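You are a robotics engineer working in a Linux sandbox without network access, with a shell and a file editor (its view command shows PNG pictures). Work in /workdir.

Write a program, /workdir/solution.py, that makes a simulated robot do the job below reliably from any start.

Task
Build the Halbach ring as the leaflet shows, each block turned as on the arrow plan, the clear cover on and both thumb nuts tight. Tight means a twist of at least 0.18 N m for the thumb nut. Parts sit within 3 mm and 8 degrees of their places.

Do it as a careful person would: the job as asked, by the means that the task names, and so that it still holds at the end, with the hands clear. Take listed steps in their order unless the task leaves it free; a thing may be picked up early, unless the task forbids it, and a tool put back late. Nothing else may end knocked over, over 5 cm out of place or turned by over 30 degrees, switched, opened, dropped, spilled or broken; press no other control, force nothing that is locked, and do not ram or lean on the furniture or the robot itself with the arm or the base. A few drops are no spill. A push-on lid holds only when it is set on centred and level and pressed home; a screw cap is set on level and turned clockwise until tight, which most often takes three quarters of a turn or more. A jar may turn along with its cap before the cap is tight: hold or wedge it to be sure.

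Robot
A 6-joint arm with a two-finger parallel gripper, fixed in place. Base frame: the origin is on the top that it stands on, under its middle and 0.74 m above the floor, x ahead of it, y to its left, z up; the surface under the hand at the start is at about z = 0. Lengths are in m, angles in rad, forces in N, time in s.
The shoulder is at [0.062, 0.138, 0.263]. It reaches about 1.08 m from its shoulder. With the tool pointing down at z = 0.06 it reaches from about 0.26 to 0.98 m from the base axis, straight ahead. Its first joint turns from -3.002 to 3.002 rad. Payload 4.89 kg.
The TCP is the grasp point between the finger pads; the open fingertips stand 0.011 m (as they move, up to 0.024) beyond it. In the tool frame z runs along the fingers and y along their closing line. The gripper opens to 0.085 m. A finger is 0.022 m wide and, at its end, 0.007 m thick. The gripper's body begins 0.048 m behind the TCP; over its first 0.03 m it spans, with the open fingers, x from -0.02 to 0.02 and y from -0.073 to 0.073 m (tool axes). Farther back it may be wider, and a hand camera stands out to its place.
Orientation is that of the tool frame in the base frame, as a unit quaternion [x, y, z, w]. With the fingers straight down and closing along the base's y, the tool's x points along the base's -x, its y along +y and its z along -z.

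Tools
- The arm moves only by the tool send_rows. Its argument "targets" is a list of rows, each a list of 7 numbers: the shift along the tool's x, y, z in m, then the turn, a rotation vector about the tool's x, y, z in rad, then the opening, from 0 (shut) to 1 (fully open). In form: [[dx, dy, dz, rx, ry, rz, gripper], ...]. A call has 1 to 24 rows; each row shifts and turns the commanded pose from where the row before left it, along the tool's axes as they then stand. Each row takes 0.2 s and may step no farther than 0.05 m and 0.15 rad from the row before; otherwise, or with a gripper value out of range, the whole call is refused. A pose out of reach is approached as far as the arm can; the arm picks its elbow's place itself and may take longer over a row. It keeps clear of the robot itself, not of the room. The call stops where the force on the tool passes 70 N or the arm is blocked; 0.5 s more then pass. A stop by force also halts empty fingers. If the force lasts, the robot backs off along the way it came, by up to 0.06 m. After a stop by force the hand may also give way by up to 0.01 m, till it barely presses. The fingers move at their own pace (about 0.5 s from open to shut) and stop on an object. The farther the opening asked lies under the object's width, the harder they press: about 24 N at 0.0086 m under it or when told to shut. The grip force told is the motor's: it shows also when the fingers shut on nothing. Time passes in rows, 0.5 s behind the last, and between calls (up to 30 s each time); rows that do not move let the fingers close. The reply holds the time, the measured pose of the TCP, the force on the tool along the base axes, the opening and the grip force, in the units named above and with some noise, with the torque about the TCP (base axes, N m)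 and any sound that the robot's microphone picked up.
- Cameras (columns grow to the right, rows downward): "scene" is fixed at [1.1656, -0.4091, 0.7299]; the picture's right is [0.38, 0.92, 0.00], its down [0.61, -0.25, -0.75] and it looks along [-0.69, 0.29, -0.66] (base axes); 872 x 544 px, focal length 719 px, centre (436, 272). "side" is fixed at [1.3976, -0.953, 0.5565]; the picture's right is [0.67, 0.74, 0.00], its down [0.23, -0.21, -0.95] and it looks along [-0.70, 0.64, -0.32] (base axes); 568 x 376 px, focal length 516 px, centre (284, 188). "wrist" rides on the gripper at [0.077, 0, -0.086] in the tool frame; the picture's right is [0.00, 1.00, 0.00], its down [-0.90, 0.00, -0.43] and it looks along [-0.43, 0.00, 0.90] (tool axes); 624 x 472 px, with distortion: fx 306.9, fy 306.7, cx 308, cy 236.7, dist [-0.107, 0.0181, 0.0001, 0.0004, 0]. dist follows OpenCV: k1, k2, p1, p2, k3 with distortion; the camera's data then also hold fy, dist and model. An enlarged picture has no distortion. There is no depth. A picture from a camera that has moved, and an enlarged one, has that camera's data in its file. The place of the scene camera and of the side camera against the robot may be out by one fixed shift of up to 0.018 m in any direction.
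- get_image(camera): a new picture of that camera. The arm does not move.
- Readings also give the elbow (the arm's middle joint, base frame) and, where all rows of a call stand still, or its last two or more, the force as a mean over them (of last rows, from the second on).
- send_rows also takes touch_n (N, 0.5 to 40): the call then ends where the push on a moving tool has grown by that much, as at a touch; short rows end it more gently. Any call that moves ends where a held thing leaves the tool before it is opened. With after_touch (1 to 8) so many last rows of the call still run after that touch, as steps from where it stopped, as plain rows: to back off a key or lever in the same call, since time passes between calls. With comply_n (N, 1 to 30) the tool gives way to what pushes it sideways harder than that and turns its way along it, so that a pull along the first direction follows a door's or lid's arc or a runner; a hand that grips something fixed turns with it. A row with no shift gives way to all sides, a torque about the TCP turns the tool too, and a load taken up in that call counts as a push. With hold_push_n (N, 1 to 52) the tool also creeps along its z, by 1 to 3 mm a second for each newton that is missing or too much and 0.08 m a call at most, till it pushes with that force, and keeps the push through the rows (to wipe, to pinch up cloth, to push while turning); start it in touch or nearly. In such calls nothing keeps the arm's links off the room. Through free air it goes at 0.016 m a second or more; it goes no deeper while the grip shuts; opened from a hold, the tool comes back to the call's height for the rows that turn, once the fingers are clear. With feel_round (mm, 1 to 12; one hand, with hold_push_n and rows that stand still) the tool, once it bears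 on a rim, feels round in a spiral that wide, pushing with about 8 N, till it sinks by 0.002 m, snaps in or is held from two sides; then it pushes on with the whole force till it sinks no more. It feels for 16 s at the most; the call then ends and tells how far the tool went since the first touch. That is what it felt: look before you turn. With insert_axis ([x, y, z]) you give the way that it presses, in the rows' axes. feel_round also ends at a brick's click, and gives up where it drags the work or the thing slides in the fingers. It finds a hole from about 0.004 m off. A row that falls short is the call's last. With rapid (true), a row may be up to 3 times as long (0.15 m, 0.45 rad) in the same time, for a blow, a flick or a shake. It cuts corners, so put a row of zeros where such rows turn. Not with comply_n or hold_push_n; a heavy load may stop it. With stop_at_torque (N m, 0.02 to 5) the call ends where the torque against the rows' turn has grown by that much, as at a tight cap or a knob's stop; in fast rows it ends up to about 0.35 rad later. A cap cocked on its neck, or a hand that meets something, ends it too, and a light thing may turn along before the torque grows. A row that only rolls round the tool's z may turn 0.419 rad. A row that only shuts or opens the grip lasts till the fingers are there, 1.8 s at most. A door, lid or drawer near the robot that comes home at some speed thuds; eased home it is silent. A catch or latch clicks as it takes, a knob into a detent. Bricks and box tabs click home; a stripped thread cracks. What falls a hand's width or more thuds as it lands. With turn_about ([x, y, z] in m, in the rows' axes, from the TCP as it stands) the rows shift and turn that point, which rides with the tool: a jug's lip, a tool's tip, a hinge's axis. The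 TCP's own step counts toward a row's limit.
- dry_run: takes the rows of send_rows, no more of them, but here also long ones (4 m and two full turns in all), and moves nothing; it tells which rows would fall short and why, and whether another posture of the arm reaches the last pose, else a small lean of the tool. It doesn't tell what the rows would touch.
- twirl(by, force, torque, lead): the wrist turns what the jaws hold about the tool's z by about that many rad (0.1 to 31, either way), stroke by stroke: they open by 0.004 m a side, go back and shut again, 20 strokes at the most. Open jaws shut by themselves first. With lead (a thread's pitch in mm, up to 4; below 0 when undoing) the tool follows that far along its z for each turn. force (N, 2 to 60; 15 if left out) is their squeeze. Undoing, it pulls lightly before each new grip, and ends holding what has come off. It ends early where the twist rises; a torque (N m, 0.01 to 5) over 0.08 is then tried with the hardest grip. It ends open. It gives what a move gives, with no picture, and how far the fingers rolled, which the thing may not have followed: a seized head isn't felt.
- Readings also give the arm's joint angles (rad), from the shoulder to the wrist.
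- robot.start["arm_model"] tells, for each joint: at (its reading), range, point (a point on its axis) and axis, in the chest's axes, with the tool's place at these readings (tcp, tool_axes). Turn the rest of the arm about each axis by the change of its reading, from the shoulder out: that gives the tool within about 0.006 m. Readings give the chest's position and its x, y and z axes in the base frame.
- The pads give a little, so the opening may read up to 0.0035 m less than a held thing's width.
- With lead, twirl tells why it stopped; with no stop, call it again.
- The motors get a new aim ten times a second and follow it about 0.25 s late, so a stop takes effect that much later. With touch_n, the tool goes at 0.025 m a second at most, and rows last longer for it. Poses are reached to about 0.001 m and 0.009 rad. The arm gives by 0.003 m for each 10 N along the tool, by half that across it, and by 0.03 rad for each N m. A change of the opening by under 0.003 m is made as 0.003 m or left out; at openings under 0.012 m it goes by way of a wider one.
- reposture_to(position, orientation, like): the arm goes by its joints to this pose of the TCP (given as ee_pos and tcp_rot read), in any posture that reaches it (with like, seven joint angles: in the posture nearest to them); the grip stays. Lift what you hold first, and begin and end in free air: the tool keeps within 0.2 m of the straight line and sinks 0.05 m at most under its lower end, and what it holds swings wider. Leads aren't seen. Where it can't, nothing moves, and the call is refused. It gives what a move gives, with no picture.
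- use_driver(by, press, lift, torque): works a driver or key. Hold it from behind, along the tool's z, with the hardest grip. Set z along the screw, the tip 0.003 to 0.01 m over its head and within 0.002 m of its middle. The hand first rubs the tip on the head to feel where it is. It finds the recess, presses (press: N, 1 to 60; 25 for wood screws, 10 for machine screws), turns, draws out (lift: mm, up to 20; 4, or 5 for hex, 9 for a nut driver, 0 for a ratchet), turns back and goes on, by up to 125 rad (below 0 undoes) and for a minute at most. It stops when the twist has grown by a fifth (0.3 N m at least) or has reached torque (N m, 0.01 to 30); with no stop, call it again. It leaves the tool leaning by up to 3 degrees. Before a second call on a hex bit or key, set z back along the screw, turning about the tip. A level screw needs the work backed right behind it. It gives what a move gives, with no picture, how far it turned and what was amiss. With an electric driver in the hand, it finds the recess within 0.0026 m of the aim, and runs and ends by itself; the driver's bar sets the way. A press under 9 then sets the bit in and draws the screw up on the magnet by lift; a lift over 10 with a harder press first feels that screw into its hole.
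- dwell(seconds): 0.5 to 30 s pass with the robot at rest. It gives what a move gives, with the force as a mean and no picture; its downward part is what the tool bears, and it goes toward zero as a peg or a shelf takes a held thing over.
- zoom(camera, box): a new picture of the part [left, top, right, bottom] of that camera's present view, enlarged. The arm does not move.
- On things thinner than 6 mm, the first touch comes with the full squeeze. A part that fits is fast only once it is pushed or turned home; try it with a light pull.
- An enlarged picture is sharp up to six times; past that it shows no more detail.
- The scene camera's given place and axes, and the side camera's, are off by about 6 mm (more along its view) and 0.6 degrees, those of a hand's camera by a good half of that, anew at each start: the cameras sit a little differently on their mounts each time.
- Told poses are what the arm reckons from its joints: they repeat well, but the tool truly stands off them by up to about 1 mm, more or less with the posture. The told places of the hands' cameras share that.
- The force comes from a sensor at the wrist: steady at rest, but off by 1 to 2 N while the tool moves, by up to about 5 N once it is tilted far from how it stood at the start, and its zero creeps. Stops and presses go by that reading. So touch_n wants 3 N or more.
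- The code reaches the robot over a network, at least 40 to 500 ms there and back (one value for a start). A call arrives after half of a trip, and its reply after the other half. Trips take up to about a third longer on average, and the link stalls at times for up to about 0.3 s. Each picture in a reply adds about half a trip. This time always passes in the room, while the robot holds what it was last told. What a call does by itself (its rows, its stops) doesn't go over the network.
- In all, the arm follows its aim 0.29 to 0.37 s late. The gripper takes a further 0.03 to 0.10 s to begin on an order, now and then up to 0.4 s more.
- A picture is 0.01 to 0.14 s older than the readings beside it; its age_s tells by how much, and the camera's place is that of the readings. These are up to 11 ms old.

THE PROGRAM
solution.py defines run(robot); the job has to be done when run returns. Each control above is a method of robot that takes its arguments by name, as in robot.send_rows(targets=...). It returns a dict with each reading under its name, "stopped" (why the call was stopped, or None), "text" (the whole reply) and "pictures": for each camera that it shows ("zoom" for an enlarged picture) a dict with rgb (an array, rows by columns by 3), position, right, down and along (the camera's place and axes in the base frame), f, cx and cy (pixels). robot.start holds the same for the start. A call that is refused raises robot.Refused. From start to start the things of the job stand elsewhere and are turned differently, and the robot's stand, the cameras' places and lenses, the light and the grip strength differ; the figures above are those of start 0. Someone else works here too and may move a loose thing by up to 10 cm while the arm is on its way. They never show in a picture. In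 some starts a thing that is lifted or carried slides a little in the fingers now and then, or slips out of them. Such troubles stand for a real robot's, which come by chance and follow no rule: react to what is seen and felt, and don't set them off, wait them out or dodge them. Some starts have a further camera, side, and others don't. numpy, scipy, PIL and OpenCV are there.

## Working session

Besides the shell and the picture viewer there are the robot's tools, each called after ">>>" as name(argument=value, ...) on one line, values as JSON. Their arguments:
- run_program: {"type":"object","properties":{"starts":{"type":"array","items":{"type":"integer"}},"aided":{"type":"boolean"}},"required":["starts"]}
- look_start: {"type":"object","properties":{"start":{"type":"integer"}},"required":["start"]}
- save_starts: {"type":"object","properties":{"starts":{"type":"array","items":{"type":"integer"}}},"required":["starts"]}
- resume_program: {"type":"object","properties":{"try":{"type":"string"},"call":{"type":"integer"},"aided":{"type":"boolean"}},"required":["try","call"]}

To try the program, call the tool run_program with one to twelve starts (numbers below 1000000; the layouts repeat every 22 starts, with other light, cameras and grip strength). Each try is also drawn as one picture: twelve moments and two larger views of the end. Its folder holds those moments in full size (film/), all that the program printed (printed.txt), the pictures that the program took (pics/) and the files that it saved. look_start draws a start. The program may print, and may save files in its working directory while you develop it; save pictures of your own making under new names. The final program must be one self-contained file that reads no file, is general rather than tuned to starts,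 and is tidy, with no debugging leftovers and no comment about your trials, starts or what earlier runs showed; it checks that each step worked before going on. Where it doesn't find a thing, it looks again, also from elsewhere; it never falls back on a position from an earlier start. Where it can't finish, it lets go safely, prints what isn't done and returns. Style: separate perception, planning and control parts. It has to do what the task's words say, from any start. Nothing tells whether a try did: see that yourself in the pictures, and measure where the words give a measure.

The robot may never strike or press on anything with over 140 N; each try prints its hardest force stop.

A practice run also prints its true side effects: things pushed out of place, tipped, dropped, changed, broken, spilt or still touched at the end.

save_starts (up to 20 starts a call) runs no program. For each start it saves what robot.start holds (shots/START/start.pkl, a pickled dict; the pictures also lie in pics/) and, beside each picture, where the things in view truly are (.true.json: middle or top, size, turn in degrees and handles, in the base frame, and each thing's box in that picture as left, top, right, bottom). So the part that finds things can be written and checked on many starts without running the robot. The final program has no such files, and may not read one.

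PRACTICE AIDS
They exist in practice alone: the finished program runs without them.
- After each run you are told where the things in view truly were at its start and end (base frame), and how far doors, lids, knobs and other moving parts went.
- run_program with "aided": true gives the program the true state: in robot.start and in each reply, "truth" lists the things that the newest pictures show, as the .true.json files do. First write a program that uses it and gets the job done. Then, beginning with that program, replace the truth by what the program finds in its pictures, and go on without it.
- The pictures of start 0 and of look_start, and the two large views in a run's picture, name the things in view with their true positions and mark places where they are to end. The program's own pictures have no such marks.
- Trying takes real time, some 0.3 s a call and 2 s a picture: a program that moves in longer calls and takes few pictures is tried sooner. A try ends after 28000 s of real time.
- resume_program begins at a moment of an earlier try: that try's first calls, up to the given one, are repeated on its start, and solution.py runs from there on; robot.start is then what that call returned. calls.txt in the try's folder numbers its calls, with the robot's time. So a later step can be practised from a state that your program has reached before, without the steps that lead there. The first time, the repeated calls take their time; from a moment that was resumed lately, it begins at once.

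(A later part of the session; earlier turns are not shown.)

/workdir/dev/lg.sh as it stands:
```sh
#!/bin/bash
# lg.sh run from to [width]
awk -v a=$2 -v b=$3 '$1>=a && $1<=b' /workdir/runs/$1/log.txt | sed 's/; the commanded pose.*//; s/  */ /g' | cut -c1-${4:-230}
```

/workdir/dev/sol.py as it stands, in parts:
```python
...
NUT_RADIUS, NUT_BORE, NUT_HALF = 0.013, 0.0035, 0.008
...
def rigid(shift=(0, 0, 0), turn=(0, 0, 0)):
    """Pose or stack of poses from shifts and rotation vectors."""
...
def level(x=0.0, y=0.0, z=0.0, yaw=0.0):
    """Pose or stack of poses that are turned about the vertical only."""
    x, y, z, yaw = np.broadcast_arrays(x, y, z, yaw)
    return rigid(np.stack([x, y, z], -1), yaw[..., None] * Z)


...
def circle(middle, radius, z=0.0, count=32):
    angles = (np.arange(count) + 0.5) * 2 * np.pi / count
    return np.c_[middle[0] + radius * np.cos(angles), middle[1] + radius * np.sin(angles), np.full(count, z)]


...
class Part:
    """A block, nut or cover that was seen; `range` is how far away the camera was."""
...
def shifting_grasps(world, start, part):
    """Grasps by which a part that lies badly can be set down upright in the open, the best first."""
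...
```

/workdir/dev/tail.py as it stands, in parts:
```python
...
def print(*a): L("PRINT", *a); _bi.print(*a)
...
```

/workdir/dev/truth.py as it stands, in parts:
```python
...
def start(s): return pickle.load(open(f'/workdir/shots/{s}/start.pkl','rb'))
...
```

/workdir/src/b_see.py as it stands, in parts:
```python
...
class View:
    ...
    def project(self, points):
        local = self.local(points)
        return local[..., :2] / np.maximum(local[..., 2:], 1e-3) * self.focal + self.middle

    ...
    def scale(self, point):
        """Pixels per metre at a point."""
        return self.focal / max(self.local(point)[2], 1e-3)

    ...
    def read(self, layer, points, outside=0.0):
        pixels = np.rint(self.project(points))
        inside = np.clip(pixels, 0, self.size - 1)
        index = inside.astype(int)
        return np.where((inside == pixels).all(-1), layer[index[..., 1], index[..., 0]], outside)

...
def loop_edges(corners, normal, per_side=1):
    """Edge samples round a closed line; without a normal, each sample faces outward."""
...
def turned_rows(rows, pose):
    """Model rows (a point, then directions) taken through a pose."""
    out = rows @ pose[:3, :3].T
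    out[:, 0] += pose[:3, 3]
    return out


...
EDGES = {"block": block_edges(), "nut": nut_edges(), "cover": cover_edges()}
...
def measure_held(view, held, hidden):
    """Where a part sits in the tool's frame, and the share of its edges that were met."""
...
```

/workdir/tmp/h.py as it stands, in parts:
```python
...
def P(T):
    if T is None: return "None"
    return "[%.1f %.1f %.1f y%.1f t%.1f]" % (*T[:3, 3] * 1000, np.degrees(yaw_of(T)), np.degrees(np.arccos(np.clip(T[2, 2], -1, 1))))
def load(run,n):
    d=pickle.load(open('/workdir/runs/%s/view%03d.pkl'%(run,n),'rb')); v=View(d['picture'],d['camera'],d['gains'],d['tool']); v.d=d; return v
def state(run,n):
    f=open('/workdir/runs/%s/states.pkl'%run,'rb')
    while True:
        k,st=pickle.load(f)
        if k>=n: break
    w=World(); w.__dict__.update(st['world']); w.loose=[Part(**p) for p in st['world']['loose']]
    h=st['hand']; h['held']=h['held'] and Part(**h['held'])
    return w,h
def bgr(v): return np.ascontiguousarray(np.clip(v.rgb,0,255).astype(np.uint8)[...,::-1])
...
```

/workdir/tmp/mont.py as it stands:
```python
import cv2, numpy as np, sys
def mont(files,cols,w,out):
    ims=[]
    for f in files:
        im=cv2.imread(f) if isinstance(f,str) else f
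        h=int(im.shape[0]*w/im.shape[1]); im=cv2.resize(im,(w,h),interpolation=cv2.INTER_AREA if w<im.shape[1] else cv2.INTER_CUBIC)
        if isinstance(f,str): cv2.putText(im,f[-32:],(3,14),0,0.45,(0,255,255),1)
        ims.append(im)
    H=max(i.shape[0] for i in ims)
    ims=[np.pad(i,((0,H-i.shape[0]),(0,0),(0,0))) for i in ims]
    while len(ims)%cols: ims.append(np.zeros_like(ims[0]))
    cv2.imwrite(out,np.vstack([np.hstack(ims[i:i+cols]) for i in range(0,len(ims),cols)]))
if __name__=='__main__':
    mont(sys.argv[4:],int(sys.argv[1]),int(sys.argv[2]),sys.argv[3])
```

```bash
cd /workdir; dev/lg.sh 018_start4 205 232 200; echo; dev/lg.sh 018_start3 225 300 170 | head -150
```

```text
205 340 19 send_rows 1 [444.4 62.5 78.8] q7 -2.84 F [-0.3, 1.0, 0.2] Tz 0.05 gap 0.0257 27.6 
206 343 19 send_rows 24 {'stop_at_torque': 0.195} [444.5 62.3 78.8] q7 -2.52 F [0.0, 0.2, -0.3] Tz -0.21 gap 0.0257 27.6 stopped in row 7: the torque grew by the amount asked
207 347 19 send_rows 17 [444.6 62.6 78.5] q7 -0.53 F [-0.2, -0.1, -0.3] Tz 0.12 gap 0.0257 27.3 
208 348 19 send_rows 1 [444.6 62.6 78.5] q7 -0.53 F [-0.6, 0.3, -0.4] Tz 0.0 gap 0.0347 0.0 
209 349 19 send_rows 2 [444.6 62.8 153.8] q7 -0.53 F [-0.2, 0.0, -0.4] Tz 0.0 gap 0.0347 0.1 
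209 349 19 > locate_base 
210 351 19 send_rows 3 [519.4 123.2 169.6] q7 -0.42 F [-0.1, -0.1, -0.1] Tz 0.0 gap 0.0347 0.0 
211 351 19 zoom
211 351 19 base fit [516.9 122.0 -0.0 y-141.5 t0.0] 0.71
211 351 19 track_base -> True
211 351 19 locate_base -> 
212 351 19 zoom
212 351 19 measure_seated nut [443.3 63.5 59.0 y-141.5 t0.0] [516.9 122.0 0.0 y-141.5 t0.0] -> ([443.3 63.2 58.7 y-141.5 t1.3] True)
212 351 19 is_seated nut 1 -> True
212 351 19 > fit nut
212 351 20 choose_grasp nut[208.3 -132.2 8.0 y0.0 t0.0] -> (grasp[210.9 -134.8 27.8 y135.0 t149.1]SHIFT[0.0 0.0 8.0 y0.0 t0.0] n12)
213 356 20 send_rows 12 [ 238.4 -162.1 92.6] q7 -0.30 F [-0.6, 0.0, 0.1] Tz 0.01 gap 0.038 0.1 
214 356 20 zoom
214 356 21 map n(210,-136)
214 356 21 measure_loose nut[210.3 -135.8 8.0 y0.0 t0.0] [516.9 122.0 0.0 y-141.5 t0.0] -> (nut[211.0 -135.1 8.0 y0.0 t0.0] 1)
214 356 22 choose_grasp nut[211.0 -135.1 8.0 y0.0 t0.0] -> (grasp[213.6 -137.7 27.7 y135.0 t149.1]SHIFT[0.0 0.0 8.0 y0.0 t0.0] n5)
215 360 22 send_rows 2 [ 224. -148.3 53.1] q7 -0.32 F [-0.9, 0.4, 0.1] Tz -0.01 gap 0.038 0.0 
216 362 22 send_rows 8 {'touch_n': 4.0} [ 213.7 -137.9 27.6] q7 -0.33 F [-0.5, -0.1, 0.1] Tz 0.0 gap 0.038 0.0 
217 363 22 send_rows 1 [ 213.8 -137.9 27.6] q7 -0.33 F [-0.7, 0.4, 0.4] Tz 0.0 gap 0.0261 27.9 
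217 363 22 > set_down [0.0 0.0 8.0 y0.0 t0.0]
218 366 23 send_rows 12 [414.6 -35.5 88.2] q7 -0.31 F [-0.1, -0.1, -0.1] Tz 0.01 gap 0.0261 27.9 
219 366 23 zoom
219 366 23 measure_held nut[-7.0 0.0 18.9 y130.6 t149.1] -> ([-7.4 -0.1 19.5 y130.6 t148.9] 0.9)
220 368 23 send_rows 1 [414.7 -35. 41. ] q7 -0.31 F [0.0, -0.1, 0.0] Tz 0.04 gap 0.0261 28.0 
221 370 23 send_rows 5 {'touch_n': 3.0} [414.5 -35. 27.7] q7 -0.31 F [-0.5, -0.2, 0.6] Tz 0.02 gap 0.0261 27.3 stopped in row 5: the force on the tool changed by as much as was asked; the commanded po
222 371 23 send_rows 1 [414.5 -35. 27.6] q7 -0.31 F [0.2, -0.3, 0.1] Tz 0.0 gap 0.0353 0.1 
223 372 23 send_rows 2 [453.3 -35. 91.7] q7 -0.28 F [-0.6, 0.0, 0.3] Tz 0.01 gap 0.0353 0.0 
224 372 23 zoom
224 372 23 map n(408,-37,z13,t90)
224 372 23 measure_loose nut[407.7 -37.5 13.0 y127.8 t90.0] [516.9 122.0 0.0 y-141.5 t0.0] -> (nut[407.3 -38.2 13.0 y132.0 t90.0] 0.4643)
224 372 23 set_down -> nut[407.3 -38.2 13.0 y132.0 t90.0]
224 372 23 choose_grasp nut[407.3 -38.2 13.0 y132.0 t90.0] -> (None None)
224 372 23 PRINT Setback: there is no way to grasp the nut at [ 0.41 -0.04].
224 372 23 > recover 
225 374 23 send_rows 1 [453.3 -34.9 91.4] q7 -0.28 F [-0.3, -0.1, 0.0] Tz 0.02 gap 0.0439 0.2 
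226 375 23 send_rows 2 [492.3 -34.9 156.2] q7 -0.26 F [-0.2, -0.3, 0.4] Tz -0.01 gap 0.0439 0.0 
227 377 23 send_rows 5 [426.2 -23.9 240. ] q7 -0.04 F [0.0, -0.2, -0.1] Tz 0.01 gap 0.0848 0.1 
228 377 23 zoom
228 377 23 map n(407,-38,z13,t90)
228 377 23 > fit nut
228 377 23 > search_parts nut
229 377 23 get_image
229 377 23 find_base -> (0.8876 [520.5 97.3 0.0 y-141.6 t0.0])
229 377 24 map n(407,-38,z13,t90)
230 377 24 get_image
230 377 24 find_base -> (0.7864 [519.0 104.0 0.0 y-140.5 t0.0])
230 377 24 map n(407,-38,z13,t90)
231 380 24 send_rows 6 [467.6 100.7 309.8] q7 -0.47 F [0.1, 0.2, -0.3] Tz 0.01 gap 0.0848 0.1 
232 380 24 zoom
232 380 24 map n(407,-38,z13,t90)

225 353 23 send_rows 14 [384. 308.6 79.3] q7 -2.83 F [0.1, 0.4, 0.0] Tz -0.01 gap 0.0357 0.0 
226 354 23 send_rows 1 [383.9 308.6 79.3] q7 -2.82 F [0.4, 0.1, 0.0] Tz -0.01 gap 0.0357 0.2 
227 355 23 send_rows 1 [383.7 308. 79.6] q7 -2.82 F [0.4, -1.8, 0.5] Tz 0.01 gap 0.0255 41.6 
228 358 23 send_rows 14 {'stop_at_torque': 0.12} [384.1 308.8 78.9] q7 2.35 F [1.1, 1.2, 0.8] Tz -0.16 gap 0.0255 40.8 stopped in row 14: the torque grew by the amount as
229 359 23 send_rows 1 [383.9 307.5 79. ] q7 2.34 F [0.1, 0.1, 0.3] Tz -0.04 gap 0.0357 0.0 
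230 363 23 send_rows 13 [383.7 307.6 78.5] q7 -2.83 F [0.1, -0.1, 1.0] Tz -0.01 gap 0.0357 0.1 
231 364 23 send_rows 1 [383.7 307.6 78.6] q7 -2.83 F [0.1, 0.1, 0.8] Tz -0.01 gap 0.0357 0.2 
232 365 23 send_rows 1 [383.5 307.9 78.8] q7 -2.83 F [-0.4, 1.0, 0.4] Tz 0.02 gap 0.0255 41.0 
233 366 23 send_rows 24 {'stop_at_torque': 0.195} [383.5 307.9 78.8] q7 -2.70 F [0.5, 0.3, 1.0] Tz -0.24 gap 0.0255 41.1 stopped in row 3: the torque grew by the amount a
234 370 23 send_rows 17 [383.6 307.9 78.5] q7 -0.72 F [0.0, 0.1, -0.7] Tz 0.14 gap 0.0259 40.4 
235 371 23 send_rows 1 [383.7 308.1 78.1] q7 -0.72 F [0.2, 0.3, -0.4] Tz -0.01 gap 0.0347 0.0 
236 372 23 send_rows 2 [383.8 307.9 153.7] q7 -0.72 F [-0.1, 0.3, 0.0] Tz -0.02 gap 0.0347 0.0 
236 372 23 > locate_base 
237 374 23 send_rows 3 [428.6 226.6 170.4] q7 -0.55 F [0.2, 0.3, 0.2] Tz 0.0 gap 0.0347 0.1 
238 374 23 zoom
238 374 23 base fit [427.1 224.1 0.0 y116.7 t0.0] 0.63
238 374 23 track_base -> True
238 374 23 locate_base -> 
239 374 23 zoom
239 374 23 measure_seated nut [384.9 308.1 59.0 y116.7 t0.0] [427.1 224.1 0.0 y116.7 t0.0] -> ([384.7 308.3 59.8 y116.7 t0.6] True)
239 374 23 is_seated nut 1 -> True
239 374 23 > fit nut
239 374 24 choose_grasp nut[287.8 -205.2 13.0 y60.0 t90.0] -> (grasp[304.5 -214.8 24.1 y150.0 t138.7]SHIFT[0.0 0.0 8.0 y0.0 t0.0] n13)
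240 378 24 send_rows 13 [ 349. -239.8 80.4] q7 -0.28 F [-0.2, 3.7, -0.5] Tz 0.28 gap 0.0374 0.1 
241 378 24 zoom
241 378 24 map n(290,-212)
241 378 24 measure_loose nut[290.2 -212.0 8.0 y0.0 t0.0] [427.1 224.1 0.0 y116.7 t0.0] -> (nut[290.3 -211.9 7.9 y-0.0 t0.0] 0.8901)
242 378 24 dry every row is in reach
242 378 24 reaches -> True
242 378 24 choose_grasp nut[290.3 -211.9 7.9 y-0.0 t0.0] -> (grasp[290.3 -211.9 27.2 y135.0 t180.0] n10)
243 381 24 send_rows 10 [ 292.1 -212.2 102.8] q7 -0.40 F [0.4, -0.2, -0.6] Tz -0.03 gap 0.0409 0.0 
244 381 24 zoom
244 381 24 map n(291,-213)
244 381 24 measure_loose nut[291.1 -213.2 8.0 y0.0 t0.0] [427.1 224.1 0.0 y116.7 t0.0] -> (nut[290.6 -212.4 8.0 y0.0 t0.0] 0.8152)
244 381 24 choose_grasp nut[290.6 -212.4 8.0 y0.0 t0.0] -> (grasp[290.6 -212.4 27.3 y135.0 t180.0] n5)
245 383 24 send_rows 2 [ 291.9 -212.1 55.8] q7 -0.40 F [0.3, 0.5, 1.6] Tz -0.04 gap 0.0409 0.1 
246 385 24 send_rows 8 {'touch_n': 4.0} [ 292.3 -212.6 27.5] q7 -0.40 F [-0.4, 0.5, 0.9] Tz 0.01 gap 0.0409 0.0 
247 386 24 send_rows 1 [ 292.3 -212.6 27.4] q7 -0.40 F [-0.5, -0.1, -0.3] Tz -0.02 gap 0.0259 39.8 
248 392 24 send_rows 24 [434.8 71.6 107.8] q7 -2.29 F [-0.6, -0.2, -0.1] Tz -0.03 gap 0.0259 39.0 
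249 393 24 send_rows 5 [470.7 139.9 108.4] q7 -2.80 F [0.6, 0.5, -0.4] Tz -0.01 gap 0.0259 39.9 
250 393 24 zoom
250 393 24 base fit [427.3 224.6 0.2 y116.8 t0.0] 0.78
250 393 24 track_base -> True
251 393 24 zoom
251 393 24 measure_held nut[0.0 0.0 19.3 y135.0 t180.0] -> ([-0.4 -0.1 21.3 y135.0 t179.3] 0.7447)
251 393 24 > lower_onto [469.7 140.7 59.0 y-153.2 t0.0]
252 395 24 send_rows 1 [470.3 141. 108.2] q7 -2.81 F [-0.1, 0.4, -0.3] Tz -0.03 gap 0.0259 39.9 
253 396 24 send_rows 1 [470.1 140.2 90.9] q7 -2.81 F [0.2, 0.0, 0.0] Tz -0.01 gap 0.0259 39.6 
254 397 24 send_rows 4 {'touch_n': 4.0} [470.4 140. 85.4] q7 -2.81 F [0.6, 0.5, 1.1] Tz 0.01 gap 0.0259 39.9 stopped in row 4: the force on the tool changed by as much as
254 397 24 lower_onto -> True
254 397 24 > start_thread 
255 402 24 send_rows 24 {'hold_push_n': 4, 'stop_at_torque': 0.12} [470.2 140.4 83.8] q7 0.56 F [-1.2, -2.9, 3.9] Tz 0.0 gap 0.0259 40.2 
256 406 24 send_rows 16 {'hold_push_n': 4, 'stop_at_torque': 0.12} [469.4 140. 83.2] q7 2.79 F [-3.8, -4.0, 4.2] Tz 0.02 gap 0.0255 39.7 
257 407 24 send_rows 2 {'touch_n': 4.0} [469.4 140. 83.2] q7 2.79 F [-3.6, -0.4, 1.0] Tz 0.0 gap 0.0255 40.2 stopped in row 2: the force on the tool changed by as much as
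257 407 24 start_thread -> True
257 407 24 > tighten 0
258 409 24 send_rows 1 [470.4 140.1 83.4] q7 2.79 F [0.3, 0.2, -0.2] Tz -0.02 gap 0.0357 0.0 
259 412 24 send_rows 14 [470.4 140.7 82.6] q7 -2.82 F [0.0, 0.5, 0.4] Tz -0.03 gap 0.0357 0.0 
260 413 24 send_rows 1 [470.3 140.9 83.8] q7 -2.82 F [-0.2, 0.5, 0.0] Tz -0.02 gap 0.0357 0.1 
261 414 24 send_rows 1 [470.1 140.2 84.2] q7 -2.82 F [-0.2, -2.5, 0.2] Tz -0.04 gap 0.0255 41.0 
262 418 24 send_rows 14 {'stop_at_torque': 0.12} [470. 140.5 83. ] q7 2.78 F [-0.3, -3.5, -0.2] Tz 0.01 gap 0.0255 40.5 
263 419 24 send_rows 1 [470.4 141.5 84. ] q7 2.78 F [1.0, -0.1, 0.5] Tz -0.03 gap 0.0357 0.1 
264 423 24 send_rows 14 [470.8 140.7 83.8] q7 -2.82 F [-0.2, 0.0, 0.2] Tz -0.02 gap 0.0357 0.1 
265 424 24 send_rows 1 [469.9 141. 82.6] q7 -2.82 F [0.3, 0.5, 0.8] Tz -0.02 gap 0.0357 0.1 
266 425 24 send_rows 1 [469.6 140.3 82.9] q7 -2.82 F [0.2, -2.1, 1.2] Tz -0.02 gap 0.0255 40.8 
267 429 25 send_rows 14 {'stop_at_torque': 0.12} [469.7 140.5 81.7] q7 2.78 F [0.3, -3.8, -0.1] Tz 0.0 gap 0.0255 40.4 
268 430 25 send_rows 1 [469.8 141. 82. ] q7 2.78 F [0.7, 0.3, -0.1] Tz -0.02 gap 0.0347 0.1 
269 433 25 send_rows 14 [470.1 141.1 82.3] q7 -2.82 F [0.9, 0.4, -0.1] Tz -0.03 gap 0.0347 0.0 
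270 434 25 send_rows 1 [470.3 141.1 81.3] q7 -2.82 F [0.5, 0.7, 0.6] Tz -0.01 gap 0.0347 0.1 
271 435 25 send_rows 1 [470.3 140.3 81.2] q7 -2.82 F [0.3, -2.1, 0.2] Tz -0.01 gap 0.0259 41.1 
272 440 25 send_rows 14 {'stop_at_torque': 0.12} [470.1 140.7 80.5] q7 2.78 F [1.1, -0.1, -2.4] Tz -0.01 gap 0.0259 40.6 
273 442 25 send_rows 1 [470.2 140.6 81.2] q7 2.78 F [0.6, 0.6, -0.6] Tz -0.02 gap 0.0347 0.1 
274 445 25 send_rows 14 [470.1 140.8 81.4] q7 -2.83 F [1.0, -0.4, -0.5] Tz -0.03 gap 0.0347 0.1 
275 446 25 send_rows 1 [470. 140.8 81.3] q7 -2.82 F [0.7, -0.4, -0.5] Tz -0.03 gap 0.0347 0.2 
276 447 25 send_rows 1 [469.9 140.3 81.4] q7 -2.81 F [0.4, -2.5, 0.0] Tz -0.01 gap 0.0259 40.4 
277 451 25 send_rows 14 {'stop_at_torque': 0.12} [470. 140.3 80.8] q7 2.78 F [-0.3, -0.1, 0.5] Tz -0.01 gap 0.0259 39.9 
278 452 25 send_rows 1 [469.9 140.3 80.7] q7 2.78 F [-0.6, 0.6, 0.6] Tz -0.04 gap 0.0347 0.0 
279 455 25 send_rows 14 [469.8 140.4 81. ] q7 -2.82 F [0.7, 0.5, 0.6] Tz -0.04 gap 0.0347 0.1 
280 456 25 send_rows 1 [469.9 140.6 79.9] q7 -2.82 F [0.7, -0.1, 0.8] Tz -0.04 gap 0.0347 0.1 
281 457 25 send_rows 1 [469.8 140.5 80. ] q7 -2.81 F [-0.8, -1.4, 1.3] Tz -0.01 gap 0.0255 40.2 
282 461 25 send_rows 14 {'stop_at_torque': 0.12} [469.5 140.2 79.1] q7 2.78 F [0.9, -4.7, 0.4] Tz 0.0 gap 0.0255 39.8 
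283 463 25 send_rows 1 [469.5 140.2 79.1] q7 2.78 F [0.9, -0.1, 0.4] Tz -0.03 gap 0.0357 0.1 
284 466 25 send_rows 14 [469.6 141. 79.5] q7 -2.82 F [0.5, 0.1, 0.5] Tz -0.02 gap 0.0357 0.0 
285 467 25 send_rows 1 [469.6 141. 79.5] q7 -2.81 F [0.3, 0.2, 0.2] Tz -0.02 gap 0.0357 0.0 
286 468 25 send_rows 1 [469.4 140.5 79.8] q7 -2.81 F [-0.4, -2.8, 1.9] Tz -0.03 gap 0.0255 40.0 
287 472 25 send_rows 14 {'stop_at_torque': 0.12} [469.8 140.7 78.9] q7 2.63 F [1.4, -0.4, -0.2] Tz -0.22 gap 0.0255 40.4 stopped in row 14: the torque grew by the amount 
288 473 25 send_rows 1 [469.8 140.7 78.9] q7 2.63 F [0.1, 0.1, 0.2] Tz -0.03 gap 0.0357 0.1 
289 476 25 send_rows 14 [469.8 140.7 78.5] q7 -2.83 F [0.7, 0.1, 0.4] Tz -0.03 gap 0.0357 0.0 
290 477 25 send_rows 1 [469.8 140.7 78.5] q7 -2.83 F [0.6, 0.4, 0.4] Tz -0.03 gap 0.0357 0.1 
291 478 25 send_rows 1 [469.7 140.5 78.6] q7 -2.83 F [0.8, 0.6, 0.9] Tz 0.03 gap 0.0255 41.3 
292 480 25 send_rows 24 {'stop_at_torque': 0.195} [469.7 140.4 78.6] q7 -2.73 F [0.9, 0.2, 0.3] Tz -0.22 gap 0.0255 40.6 stopped in row 3: the torque grew by the amount a
293 484 25 send_rows 17 [469.3 140.3 78. ] q7 -0.75 F [0.7, -0.4, 1.0] Tz 0.09 gap 0.0255 41.1 
294 485 25 send_rows 1 [469.3 140.3 78. ] q7 -0.74 F [0.6, -0.3, 0.7] Tz -0.02 gap 0.0347 0.0 
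295 486 25 send_rows 2 [469.6 140.4 153.6] q7 -0.74 F [0.1, -0.3, -0.2] Tz -0.02 gap 0.0347 0.1 
295 486 25 > locate_base 
296 487 25 send_rows 3 [429. 226. 170.8] q7 -0.55 F [0.4, 0.3, -0.3] Tz -0.04 gap 0.0347 0.0 
297 487 25 zoom
297 487 25 base fit [427.1 224.5 0.0 y116.9 t0.0] 0.66
297 487 25 track_base -> True
297 487 25 locate_base -> 
298 487 25 zoom
298 487 25 measure_seated nut [469.6 140.7 59.0 y116.9 t0.0] [427.1 224.5 0.0 y116.9 t0.0] -> ([469.2 140.3 59.3 y116.9 t1.0] True)
298 487 25 is_seated nut 0 -> True
299 489 25 send_rows 2 [429. 225.9 250.2] q7 -0.55 F [0.6, 0.6, -0.7] Tz -0.02 gap 0.0851 0.0 
299 489 25 PRINT The ring is built and both nuts are tight.
```

```bash
cd /workdir; dev/lg.sh 018_start4 232 262 200 | grep -v send_rows; cat > tmp/a.py <<'E'
from h import *
ims=[]
for run,n,c in (('018_start4',224,(.411,-.037,.008)),('018_start4',228,(.411,-.037,.008)),('018_start4',232,(.411,-.037,.008)),('018_start4',214,(.211,-.135,.008))):
    v=load(run,n); p=v.project(np.array(c)).astype(int); s=int(v.scale(np.array(c))*.035)
    im=bgr(v)[max(p[1]-s,0):p[1]+s,max(p[0]-s,0):p[0]+s]; y=(v.yellow*255).astype(np.uint8)[max(p[1]-s,0):p[1]+s,max(p[0]-s,0):p[0]+s]
    ims.append(np.vstack([cv2.resize(im,(300,300)),cv2.resize(np.dstack([y]*3),(300,300))])); print(v.rgb.shape,s)
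cv2.imwrite('tmp/o.png',np.hstack(ims))
E
python3 tmp/a.py
```

```text
232 380 24 zoom
232 380 24 map n(407,-38,z13,t90)
234 385 24 zoom
234 385 24 map n(407,-38,z13,t90)
236 388 24 zoom
236 388 25 map n(407,-38,z13,t90)
238 393 25 zoom
238 393 25 map n(407,-38,z13,t90)
240 396 25 zoom
240 396 25 map n(407,-38,z13,t90)
242 401 25 zoom
242 401 25 map n(407,-38,z13,t90)
244 406 25 zoom
244 406 26 map n(407,-38,z13,t90)
245 406 26 dry every row is in reach
245 406 26 reaches -> True
247 410 26 zoom
247 410 26 map n(407,-38,z13,t90)
249 414 26 zoom
249 414 26 map n(407,-38,z13,t90)
251 416 26 zoom
251 416 26 map n(407,-38,z13,t90)
252 416 26 dry every row is in reach
252 416 26 reaches -> True
254 421 26 zoom
254 421 26 map n(407,-38,z13,t90)
255 421 28 dry every row is in reach
255 421 28 reaches -> True
257 427 28 zoom
257 427 28 map n(407,-38,z13,t90)
258 427 28 dry every row is in reach
258 427 28 reaches -> True
260 430 28 zoom
260 430 28 map n(407,-38,z13,t90)
261 430 28 dry every row is in reach
261 430 28 reaches -> True
(471, 624, 3) 46
(471, 624, 3) 28
(471, 624, 3) 27
(471, 624, 3) 46
```

View /workdir/tmp/o.png

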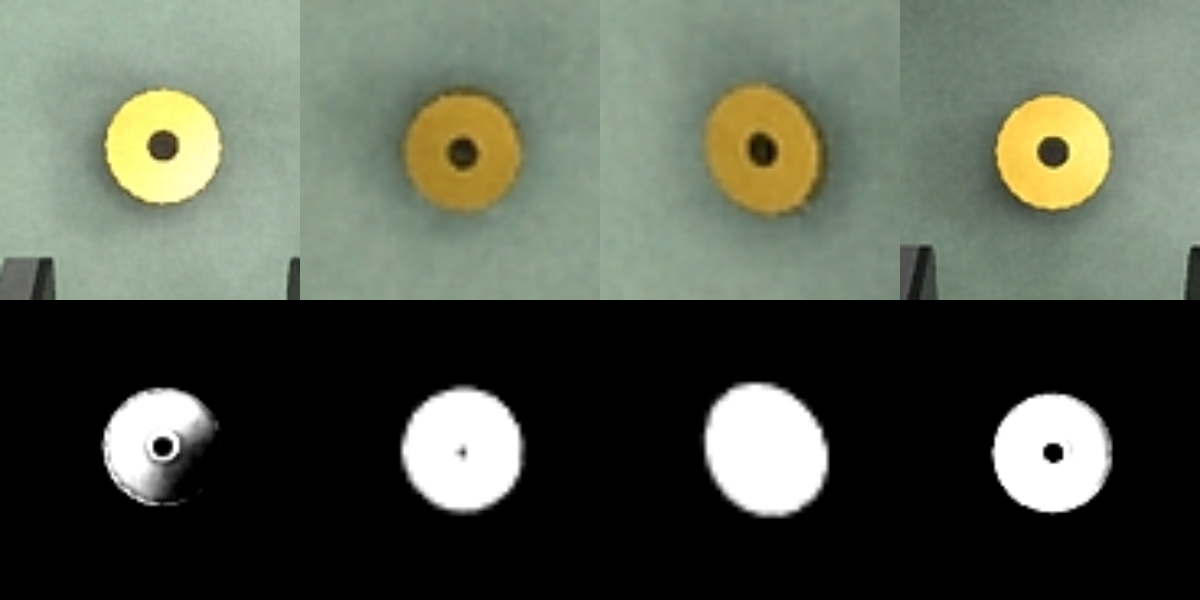

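```bash
cd /workdir; cat > tmp/a.py <<'E'
from h import *
import os
for run in sorted(glob.glob('runs/01[68]_*')):
    fr=[]
    for f in sorted(glob.glob(run+'/view*.pkl'))[:90]:
        rgb=pickle.load(open(f,'rb'))['picture']['rgb']; fr.append(((np.asarray(rgb)[...,:2].min(-1)>235).mean(),f[-7:-4]))
    fr.sort(); print(run, 'med %.3f'%fr[len(fr)//2][0], [('%.3f'%a,b) for a,b in fr[-3:]])
out=[]
for d in sorted(glob.glob('shots/*/start.pkl'),key=lambda s:int(s.split('/')[1])):
    st=pickle.load(open(d,'rb')); out.append('%s:%.3f'%(d.split('/')[1],(np.asarray(st['pictures']['wrist']['rgb'])[...,:2].min(-1)>235).mean()))
print(*out)
w,h=state('018_start4',224)
p=Part('nut',level(.4073,-.0382,.013,np.radians(132))@rigid(turn=np.pi/2*X)); w.loose=[p]
print(len(shifting_grasps(w,h['aim'],p)))
for yaw in range(0,180,15):
    p=Part('nut',level(.4073,-.0382,.013,np.radians(yaw))@rigid(turn=np.pi/2*X)); w.loose=[p]
    print(yaw,[P(g.tool) for g in shifting_grasps(w,h['aim'],p)][:4])
E
python3 tmp/a.py
```

```text
runs/016_start0 med 0.000 [('0.027', '161'), ('0.029', '109'), ('0.030', '154')]
runs/016_start1 med 0.000 [('0.024', '152'), ('0.026', '106'), ('0.033', '121')]
runs/016_start2 med 0.000 [('0.001', '019'), ('0.004', '028'), ('0.004', '007')]
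runs/016_start3 med 0.001 [('0.038', '134'), ('0.043', '051'), ('0.094', '145')]
runs/018_start2 med 0.000 [('0.012', '046'), ('0.018', '051'), ('0.024', '202')]
runs/018_start3 med 0.001 [('0.045', '153'), ('0.046', '164'), ('0.063', '052')]
runs/018_start4 med 0.031 [('0.218', '257'), ('0.255', '244'), ('0.332', '270')]
runs/018_start5 med 0.003 [('0.071', '244'), ('0.077', '316'), ('0.078', '366')]
runs/018_start6 med 0.000 [('0.011', '111'), ('0.015', '050'), ('0.019', '013')]
runs/018_start7 med 0.000 [('0.000', '156'), ('0.000', '074'), ('0.000', '087')]
runs/018_start8 med 0.004 [('0.042', '115'), ('0.043', '069'), ('0.044', '055')]
runs/018_start9 med 0.000 [('0.011', '186'), ('0.018', '112'), ('0.029', '090')]
0:0.001 1:0.000 2:0.000 3:0.007 4:0.134 5:0.003 6:0.000 7:0.000 8:0.024 9:0.000 10:0.000 11:0.000 13:0.000 14:0.006 15:0.000 16:0.000 17:0.000 18:0.000 19:0.012 22:0.000 23:0.000 24:0.011 25:0.000 26:0.001 27:0.001 28:0.000 29:0.000 30:0.007 32:0.000 33:0.040 35:0.003 36:0.000 37:0.003 38:0.032 39:0.001 40:0.003 41:0.000
0
0 ['[407.3 -56.3 24.2 y90.0 t128.4]', '[407.3 -57.5 24.1 y90.0 t138.7]', '[407.3 -57.5 24.1 y-90.0 t138.7]']
15 ['[412.3 -56.8 24.1 y105.0 t138.7]', '[412.3 -56.8 24.1 y-75.0 t138.7]', '[412.0 -55.7 24.2 y105.0 t128.4]']
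30 []
45 []
60 []
75 []
90 []
105 ['[425.9 -33.2 24.1 y-165.0 t138.7]', '[425.9 -33.2 24.1 y15.0 t138.7]']
120 []
135 []
150 ['[397.9 -54.5 24.1 y-120.0 t138.7]', '[397.9 -54.5 24.1 y60.0 t138.7]']
165 ['[402.4 -56.3 24.1 y-105.0 t138.7]', '[402.4 -56.3 24.1 y75.0 t138.7]']
```

```bash
cd /workdir; for x in "018_start2 24 40" "018_start2 150 168" "018_start3 130 146"; do echo == $x; dev/lg.sh $x 190 | grep -v "base fit\|track_base\|zoom$"; done
```

```text
== 018_start2 24 40
 24 48 11 send_rows 2 [ 346. -310.8 71.5] q7 -2.42 F [0.3, 0.1, 0.2] Tz 0.03 gap 0.034 0.1 
 25 51 11 send_rows 8 {'touch_n': 4.0} [ 346.4 -311.3 43.2] q7 -2.42 F [0.2, 0.2, 0.1] Tz 0.01 gap 0.034 0.0 
 26 52 11 send_rows 1 [ 346.4 -311.3 43.4] q7 -2.42 F [0.0, -0.2, 1.1] Tz 0.01 gap 0.02 31.3 
 27 54 11 send_rows 7 [ 339.7 -346.6 107. ] q7 -2.54 F [0.3, -0.6, -0.1] Tz 0.0 gap 0.0101 0.0 stopped in row 5: the held thing left the tool
 27 54 11 PRINT Setback: the block slipped out of the fingers.
 27 54 11 > recover 
 28 56 11 send_rows 4 [ 328.2 -375.3 240.2] q7 -2.42 F [-0.5, 0.3, -0.2] Tz -0.02 gap 0.0851 0.0 
 29 56 12 map b(75,-467) n(84,-515) n(114,-658) c(207,-780) b(232,-262) b(365,-246) b(-1,-366) b(80,-289) b(367,-352) b(180,-125) b(233,-190)
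 29 56 12 > fit block
 29 56 13 choose_grasp block[367.4 -352.0 16.0 y-77.9 t0.0] -> (grasp[367.4 -352.0 43.3 y-167.9 t180.0] n7)
 30 60 13 send_rows 7 [ 367.4 -351.7 117.8] q7 -1.35 F [-0.1, 0.2, -0.4] Tz 0.0 gap 0.0344 0.1 
 31 60 13 map b(75,-467) n(84,-515) n(114,-658) c(207,-780) b(232,-262) b(-1,-366) b(80,-289) b(180,-125) b(233,-190) b(367,-353,z10,t90) b(366,-247)
 31 60 13 measure_loose block[366.7 -353.4 10.0 y-75.0 t90.0] [279.7 -504.4 0.0 y-90.2 t0.0] -> (block[366.5 -353.7 10.0 y-75.7 t90.0] 0.9167)
 31 60 14 choose_grasp block[366.5 -353.7 10.0 y-75.7 t90.0] -> (grasp[355.5 -356.5 27.5 y-165.7 t138.7]SHIFT[0.0 0.0 16.0 y0.0 t0.0] n8)
 32 64 14 send_rows 8 [ 307.6 -368.2 83.7] q7 -2.02 F [-0.5, 1.4, 0.3] Tz -0.1 gap 0.0311 0.1 
 33 64 14 map b(75,-467) n(84,-515) n(114,-658) c(207,-780) b(232,-262) b(-1,-366) b(80,-289) b(180,-125) b(233,-190) b(366,-247) b(366,-354,z10,t90)
 33 64 14 measure_loose block[365.7 -353.7 10.0 y-76.4 t90.0] [279.7 -504.4 0.0 y-90.2 t0.0] -> (block[366.2 -353.8 10.0 y-75.5 t90.0] 0.9167)
 33 64 15 choose_grasp block[366.2 -353.8 10.0 y-75.5 t90.0] -> (grasp[355.2 -356.7 27.5 y-165.5 t138.7]SHIFT[0.0 0.0 16.0 y0.0 t0.0] n5)
 34 66 15 send_rows 2 [ 337.3 -361.3 48. ] q7 -1.94 F [-0.6, 1.2, 0.9] Tz -0.1 gap 0.0311 0.1 
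 35 69 15 send_rows 7 {'touch_n': 4.0} [ 355.2 -356.8 27.6] q7 -1.88 F [-0.8, 1.7, -0.1] Tz -0.14 gap 0.0311 0.1 
 36 70 15 send_rows 1 [ 355.1 -356.8 27.8] q7 -1.88 F [-1.2, 1.5, 0.8] Tz -0.14 gap 0.02 34.7 
 36 70 15 > set_down [0.0 0.0 16.0 y0.0 t0.0]
 37 76 15 send_rows 24 [ 347.6 -319. 105.2] q7 -2.16 F [-1.1, 0.6, -1.9] Tz 0.15 gap 0.02 34.9 
 38 78 15 send_rows 6 [ 346.1 -311.7 87.4] q7 -2.27 F [-0.2, 0.6, -1.8] Tz 0.12 gap 0.02 34.8 
 39 78 15 measure_held block[3.0 0.0 20.6 y-90.0 t131.3] -> ([3.0 0.2 21.0 y-90.5 t131.7] 0.9286)
 40 79 15 send_rows 1 [ 346. -311.8 39.2] q7 -2.27 F [-0.9, 1.2, -1.6] Tz 0.21 gap 0.02 34.8 
== 018_start2 150 168
150 243 24 map n(114,-658) c(207,-780) b(-1,-367) n(85,-516) b(180,-125) b(282,-266)
150 243 24 measure_loose block[282.2 -265.9 16.0 y-88.6 t0.0] [279.4 -504.5 0.0 y-90.2 t0.0] -> (block[281.8 -265.7 16.0 y-89.9 t0.0] 0.9881)
150 243 24 choose_grasp block[281.8 -265.7 16.0 y-89.9 t0.0] -> (grasp[281.8 -265.7 43.3 y-179.9 t180.0] ([281.8 -265.7 118.3 y-179.9 t180.0]))
151 245 24 send_rows 2 [ 281.4 -265.5 71.7] q7 -1.27 F [0.0, -0.9, 0.9] Tz 0.0 gap 0.034 0.2 
152 247 24 send_rows 8 {'touch_n': 4.0} [ 281.8 -265.1 42.8] q7 -1.27 F [0.1, 0.5, 0.4] Tz 0.01 gap 0.034 0.1 
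153 249 24 send_rows 1 [ 281.8 -265.1 42.9] q7 -1.27 F [0.0, 0.2, 0.6] Tz 0.0 gap 0.02 31.8 
154 251 24 send_rows 17 [ 280.3 -411.7 129.7] q7 -0.60 F [-0.8, 0.2, 0.2] Tz -0.01 gap 0.0095 0.1 stopped in row 10: the held thing left the tool
154 251 24 PRINT Setback: the block slipped out of the fingers.
154 251 24 > recover 
155 253 24 send_rows 3 [ 258.9 -389.9 240.2] q7 -0.63 F [-0.1, 0.6, 0.2] Tz -0.02 gap 0.0848 0.1 
156 253 24 map n(114,-658) c(207,-780) b(-1,-367) n(85,-516) b(180,-125) b(282,-356)
156 253 24 > fit block
156 253 25 choose_grasp block[282.0 -356.2 16.0 y-120.8 t0.0] -> (grasp[282.0 -356.2 43.3 y59.2 t180.0] n10)
157 257 25 send_rows 10 [ 282.1 -356.5 118.2] q7 0.77 F [-0.2, 0.7, 0.8] Tz -0.01 gap 0.0337 0.0 
158 257 25 map n(114,-658) c(207,-780) b(-1,-367) n(85,-516) b(180,-125) b(281,-357)
158 257 25 measure_loose block[281.5 -356.6 16.0 y-117.9 t0.0] [279.4 -504.5 0.0 y-90.2 t0.0] -> (block[281.6 -356.7 16.0 y-117.4 t0.0] 0.9524)
158 257 25 choose_grasp block[281.6 -356.7 16.0 y-117.4 t0.0] -> (grasp[281.6 -356.7 43.3 y62.6 t180.0] ([281.6 -356.7 118.3 y62.6 t180.0]))
159 259 25 send_rows 2 [ 282.3 -356.4 71.1] q7 0.71 F [-0.7, 0.5, 0.2] Tz 0.02 gap 0.0337 0.1 
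160 261 25 send_rows 7 {'touch_n': 4.0} [ 282.1 -357. 43.1] q7 0.71 F [-0.3, 0.9, -0.2] Tz -0.01 gap 0.0337 0.1 
161 262 25 send_rows 1 [ 282.1 -357.1 43.3] q7 0.71 F [-0.2, 1.3, 0.4] Tz 0.0 gap 0.02 31.8 
162 266 25 send_rows 11 [ 279.1 -560.8 113.1] q7 1.72 F [-0.7, 0.3, 0.0] Tz -0.01 gap 0.02 32.4 
164 266 25 measure_held block[0.0 -0.0 27.3 y180.0 t180.0] -> ([0.7 0.1 26.5 y179.4 t179.1] 0.8333)
164 266 25 > lower_onto [279.0 -560.7 30.0 y179.8 t0.0]
165 267 25 send_rows 1 [ 279.4 -560.5 112.8] q7 1.74 F [-0.1, 0.4, -0.5] Tz -0.03 gap 0.02 32.4 
166 268 25 send_rows 1 [ 279.2 -560.3 76.7] q7 1.74 F [-1.2, 0.4, 0.0] Tz 0.0 gap 0.02 32.7 
167 270 25 send_rows 6 {'touch_n': 4.0} [ 279.9 -560.3 71.5] q7 1.74 F [2.6, 1.1, -1.3] Tz 0.0 gap 0.02 32.3 stopped in row 3: the force on the tool changed by as much as was asked; the comm
168 276 25 send_rows 5 {'hold_push_n': 8, 'feel_round': 3} [ 281.3 -560.7 57.6] q7 1.74 F [-1.9, 0.3, 1.3] Tz -0.01 gap 0.02 32.8 stopped in row 5: it sank and bears again, or is held from t
168 276 25 lower_onto -> True
== 018_start3 130 146
130 192 17 map c(336,-76) n(238,88) n(289,-212) b(789,422)
130 192 17 measure_loose block[789.2 421.7 16.0 y-32.9 t0.0] [426.8 224.5 0.0 y116.7 t0.0] -> (block[788.9 421.5 16.0 y-33.9 t0.0] 0.875)
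130 192 17 choose_grasp block[788.9 421.5 16.0 y-33.9 t0.0] -> (grasp[788.9 421.5 43.3 y-33.9 t180.0] ([790.3 421.3 118.3 y-41.6 t180.0] [788.9 421.5 118.3 y-33.9 t180.0]))
131 194 17 send_rows 3 [789.4 421.5 70.9] q7 -2.19 F [0.0, 0.4, 0.1] Tz -0.02 gap 0.0339 0.1 
132 196 17 send_rows 7 {'touch_n': 4.0} [789.6 421.6 43. ] q7 -2.19 F [-0.1, 0.1, 0.9] Tz -0.01 gap 0.0336 0.1 
133 197 17 send_rows 1 [789.7 421.7 43.3] q7 -2.19 F [0.3, 0.5, 1.2] Tz 0.01 gap 0.0199 37.2 
134 202 17 send_rows 24 [575.3 273.3 109.9] q7 0.23 F [0.7, 0.8, -0.1] Tz -0.01 gap 0.0095 0.0 stopped in row 22: the held thing left the tool
134 202 17 PRINT Setback: the block slipped out of the fingers.
134 202 17 > recover 
135 204 17 send_rows 4 [544.4 273.4 240.1] q7 0.27 F [0.6, 0.3, -0.3] Tz -0.01 gap 0.0847 0.1 
136 204 17 map c(336,-76) n(238,88) n(289,-212) b(604,298)
136 204 17 > fit block
136 204 17 choose_grasp block[604.1 298.3 16.0 y-165.0 t0.0] -> (grasp[604.1 298.3 43.3 y-165.0 t180.0] n4)
137 206 17 send_rows 4 [603.8 298.1 117.8] q7 0.02 F [0.5, 0.1, -0.2] Tz -0.01 gap 0.0336 0.0 
138 206 18 map c(336,-76) n(238,88) n(289,-212) b(605,299)
138 206 18 measure_loose block[604.6 298.5 16.0 y-162.1 t0.0] [426.8 224.5 0.0 y116.7 t0.0] -> (block[604.5 298.5 16.0 y-162.4 t0.0] 0.9762)
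138 206 18 choose_grasp block[604.5 298.5 16.0 y-162.4 t0.0] -> (grasp[604.4 298.5 43.3 y-162.4 t180.0] ([604.4 298.5 118.3 y-162.4 t180.0]))
139 207 18 send_rows 2 [604.1 298.3 71.3] q7 -0.02 F [0.7, -0.7, 0.1] Tz -0.02 gap 0.0336 0.0 
140 210 18 send_rows 8 {'touch_n': 4.0} [604.4 298.5 43.2] q7 -0.02 F [0.3, 0.0, 0.6] Tz -0.01 gap 0.0336 0.1 
141 211 18 send_rows 1 [604.4 298.5 43.3] q7 -0.02 F [0.4, 0.0, 1.3] Tz -0.01 gap 0.0199 39.1 
142 214 18 send_rows 13 [479.7 206.6 113.4] q7 1.27 F [0.0, -0.2, -0.3] Tz -0.02 gap 0.0199 38.8 
144 214 18 measure_held block[0.0 0.0 27.3 y-0.0 t180.0] -> ([-1.2 -0.1 27.9 y0.1 t178.4] 0.7619)
144 214 18 > lower_onto [480.0 206.7 30.0 y116.5 t0.0]
145 215 18 send_rows 1 [479.9 206.6 113.2] q7 1.26 F [1.2, 0.1, 0.0] Tz 0.02 gap 0.0199 38.4 
146 216 18 send_rows 1 [479.9 206.9 78.3] q7 1.26 F [0.5, 0.1, -0.1] Tz 0.01 gap 0.0199 38.8 
```

```bash
cd /workdir; grep -h "measure_held nut" runs/01[68]*/log.txt | sed 's/  */ /g' | cut -c1-140; cat > tmp/a.py <<'E'
from h import *
ims=[]
for run,n in (('018_start3',251),('018_start4',219),('018_start3',298),('018_start4',212)):
    v=load(run,n); im=bgr(v); ims.append(cv2.resize(im,(624,471)))
cv2.imwrite('tmp/o.png',np.vstack([np.hstack(ims[:2]),np.hstack(ims[2:])]))
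E
python3 tmp/a.py
```

```text
(no output)
```

View /workdir/tmp/o.png

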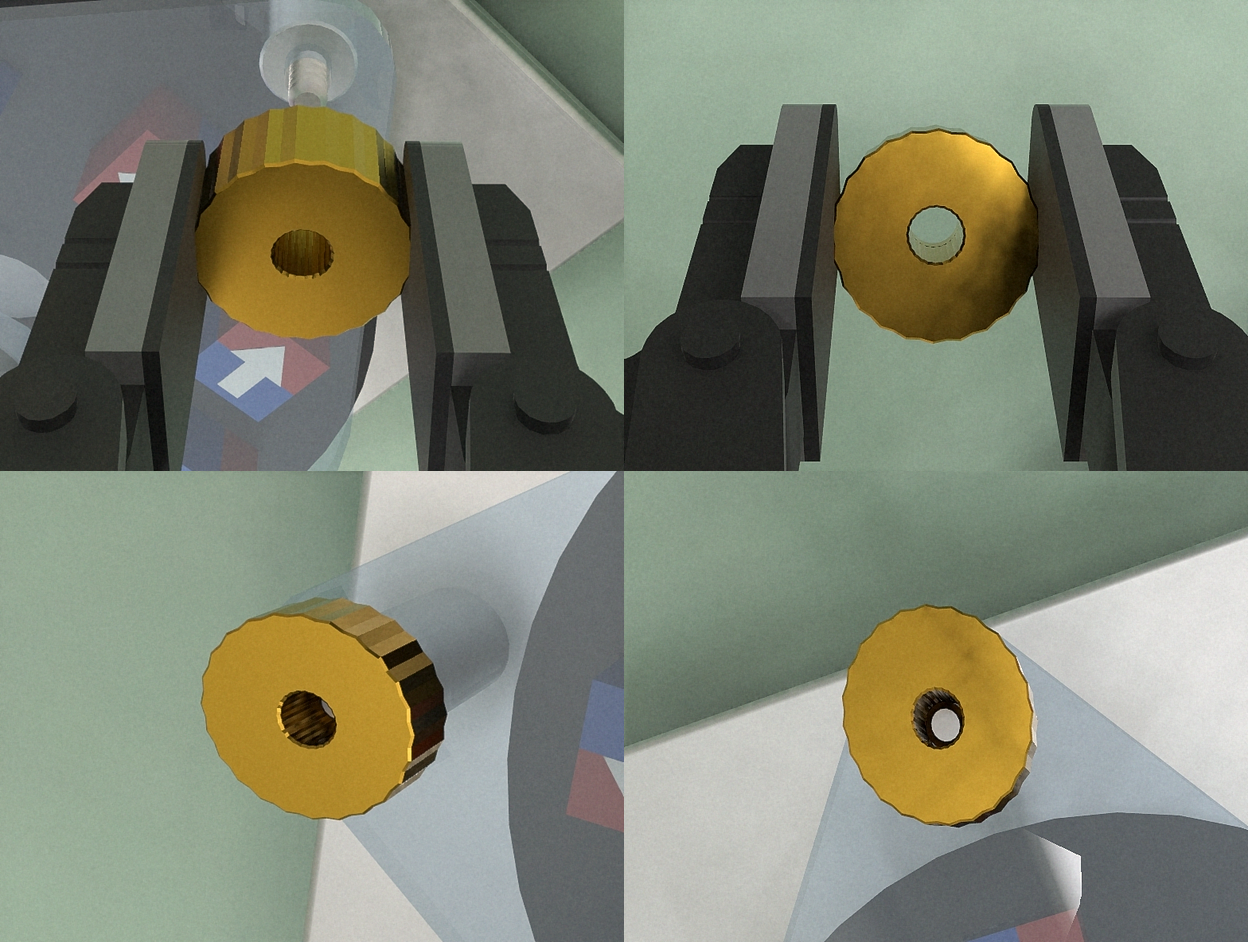

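```bash
cd /workdir; cat > tmp/a.py <<'E'
from h import *
import re, sol
cases=[]
for run in sorted(glob.glob('runs/01[68]_*')):
    L=open(run+'/log.txt').read().split('\n')
    for i,l in enumerate(L):
        if 'measure_held nut' in l and 'lower_onto' in L[i+1]:
            n=int(l.split()[0]); t=[x for x in L[i:i+8] if 'touch_n' in x][0]
            z=float(re.search(r'\[\s*(\S+)\s+(\S+)\s+(\S+?)\s*\]',t.split('}')[1]).group(3))
            cases.append((run[5:],n,z))
def edges(r,b):
    end = np.concatenate([loop_edges(circle((0, 0), r, NUT_HALF, 40), Z),loop_edges(circle((0, 0), r, NUT_HALF, 40), None),loop_edges(circle((0, 0), b, NUT_HALF, 20), Z)])
    return np.concatenate([end, turned_rows(end, rigid(turn=np.pi * X))])
for run,n,z in cases:
    v=load(run,n); k,pose=v.d['held']; o=[]
    for r,b in ((.0128,.0035),(.0127,.0035),(.0126,.0035),(.0126,.0036)):
        sol.EDGES['nut']=edges(r,b); p,s=measure_held(v,Part(k,pose),None); o.append('%5.1f %4.1f %4.1f %.2f|'%(*p[:3,3]*1000,s))
    print(run,n,'felt %.1f'%(z-66),*o)
E
python3 tmp/a.py
```

```text
(no output)
```

```bash
cd /workdir; grep -c "measure_held" runs/018_start3/log.txt; grep "measure_held" runs/018_start3/log.txt | tail -2 | cat -A | cut -c1-120; sed -i "s/'measure_held nut' in l/'measure_held' in l and 'nut' in l/" tmp/a.py; python3 tmp/a.py
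```

```text
12
192   283   23   measure_held  nut[0.0 0.0 19.3 y-0.0 t180.0]  -> ([-1.6 -0.1 20.9 y0.0 t177.8] 0.8085)$
251   393   24   measure_held  nut[0.0 0.0 19.3 y135.0 t180.0]  -> ([-0.4 -0.1 21.3 y135.0 t179.3] 0.7447)$
016_start0 214 felt 18.0  -0.4 -0.1 19.4 0.70|  -0.2 -0.1 19.0 0.74|   0.3 -0.1 18.4 0.73|   0.2 -0.1 18.5 0.67|
016_start0 269 felt 17.3  -2.1 -0.3 20.0 0.76|  -1.6 -0.3 19.3 0.77|  -1.1 -0.3 18.6 0.74|  -1.0 -0.3 18.5 0.69|
016_start1 197 felt 17.6  -0.6 -0.1 19.9 0.71|  -0.1 -0.1 19.2 0.72|   0.6 -0.1 18.3 0.78|   0.5 -0.0 18.4 0.80|
016_start1 266 felt 18.3  -2.0  0.0 20.9 0.65|  -1.4  0.0 20.1 0.66|  -0.8  0.1 19.3 0.68|  -0.4  0.1 18.9 0.81|
016_start3 186 felt 17.7  -0.8 -0.1 19.2 0.73|  -1.8 -0.1 20.2 0.77|  -1.4 -0.0 19.6 0.71|  -1.1  0.0 19.3 0.83|
018_start2 254 felt 18.9  -2.1 -0.1 21.8 0.73|  -1.7 -0.1 21.2 0.73|  -1.1 -0.1 20.5 0.71|  -1.1 -0.1 20.4 0.79|
018_start2 309 felt 19.0  -1.5 -0.1 22.4 0.80|  -0.9 -0.1 21.7 0.74|  -0.4 -0.1 20.9 0.73|  -0.3 -0.1 20.9 0.71|
018_start3 192 felt 18.2  -1.6 -0.1 20.9 0.81|  -1.1 -0.1 20.2 0.81|  -0.5 -0.1 19.6 0.78|  -0.4 -0.1 19.5 0.80|
018_start3 251 felt 19.4  -0.4 -0.1 21.3 0.74|   0.2 -0.1 20.5 0.76|   0.8 -0.1 19.8 0.80|   0.9 -0.1 19.8 0.86|
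018_start4 165 felt 18.0  -1.3 -0.1 20.7 0.79|  -0.8 -0.1 20.1 0.72|  -1.0 -0.1 20.2 0.85|  -0.4 -0.1 19.5 0.81|
018_start4 282 felt 18.3  -1.7 -0.0 21.5 0.82|  -1.2 -0.0 20.8 0.86|  -0.6 -0.1 20.1 0.88|  -0.6 -0.1 20.1 0.90|
018_start5 164 felt 20.0  -1.9 -0.1 21.9 0.63|  -1.9 -0.1 21.6 0.66|  -0.8 -0.1 20.4 0.65|  -0.8 -0.1 20.4 0.72|
018_start6 175 felt 18.8  -0.9 -0.0 20.7 0.69|  -0.3 -0.0 19.9 0.72|  -1.1  0.0 20.0 0.68|   0.2  0.0 19.1 0.76|
018_start6 242 felt 18.2  -1.8 -0.0 20.4 0.70|  -1.2  0.0 19.5 0.79|  -0.8  0.0 19.0 0.80|  -0.7  0.0 18.9 0.82|
018_start7 176 felt 19.2  -1.6  0.2 21.0 0.77|  -3.2  0.3 21.4 0.74|  -1.1  0.2 19.9 0.71|  -1.0  0.2 19.9 0.80|
018_start7 248 felt 19.0  -1.6  0.1 21.4 0.80|  -1.2  0.1 20.8 0.78|  -0.7  0.1 20.1 0.73|  -0.7  0.1 19.9 0.81|
018_start9 187 felt 18.1  -2.1  0.0 21.4 0.76|  -1.6  0.1 20.5 0.72|  -1.1  0.0 19.9 0.76|  -1.1  0.0 19.9 0.76|
018_start9 256 felt 18.5  -1.2  0.1 20.6 0.76|  -0.7  0.1 19.9 0.75|  -0.3  0.1 19.3 0.75|  -0.4  0.1 19.4 0.71|
```

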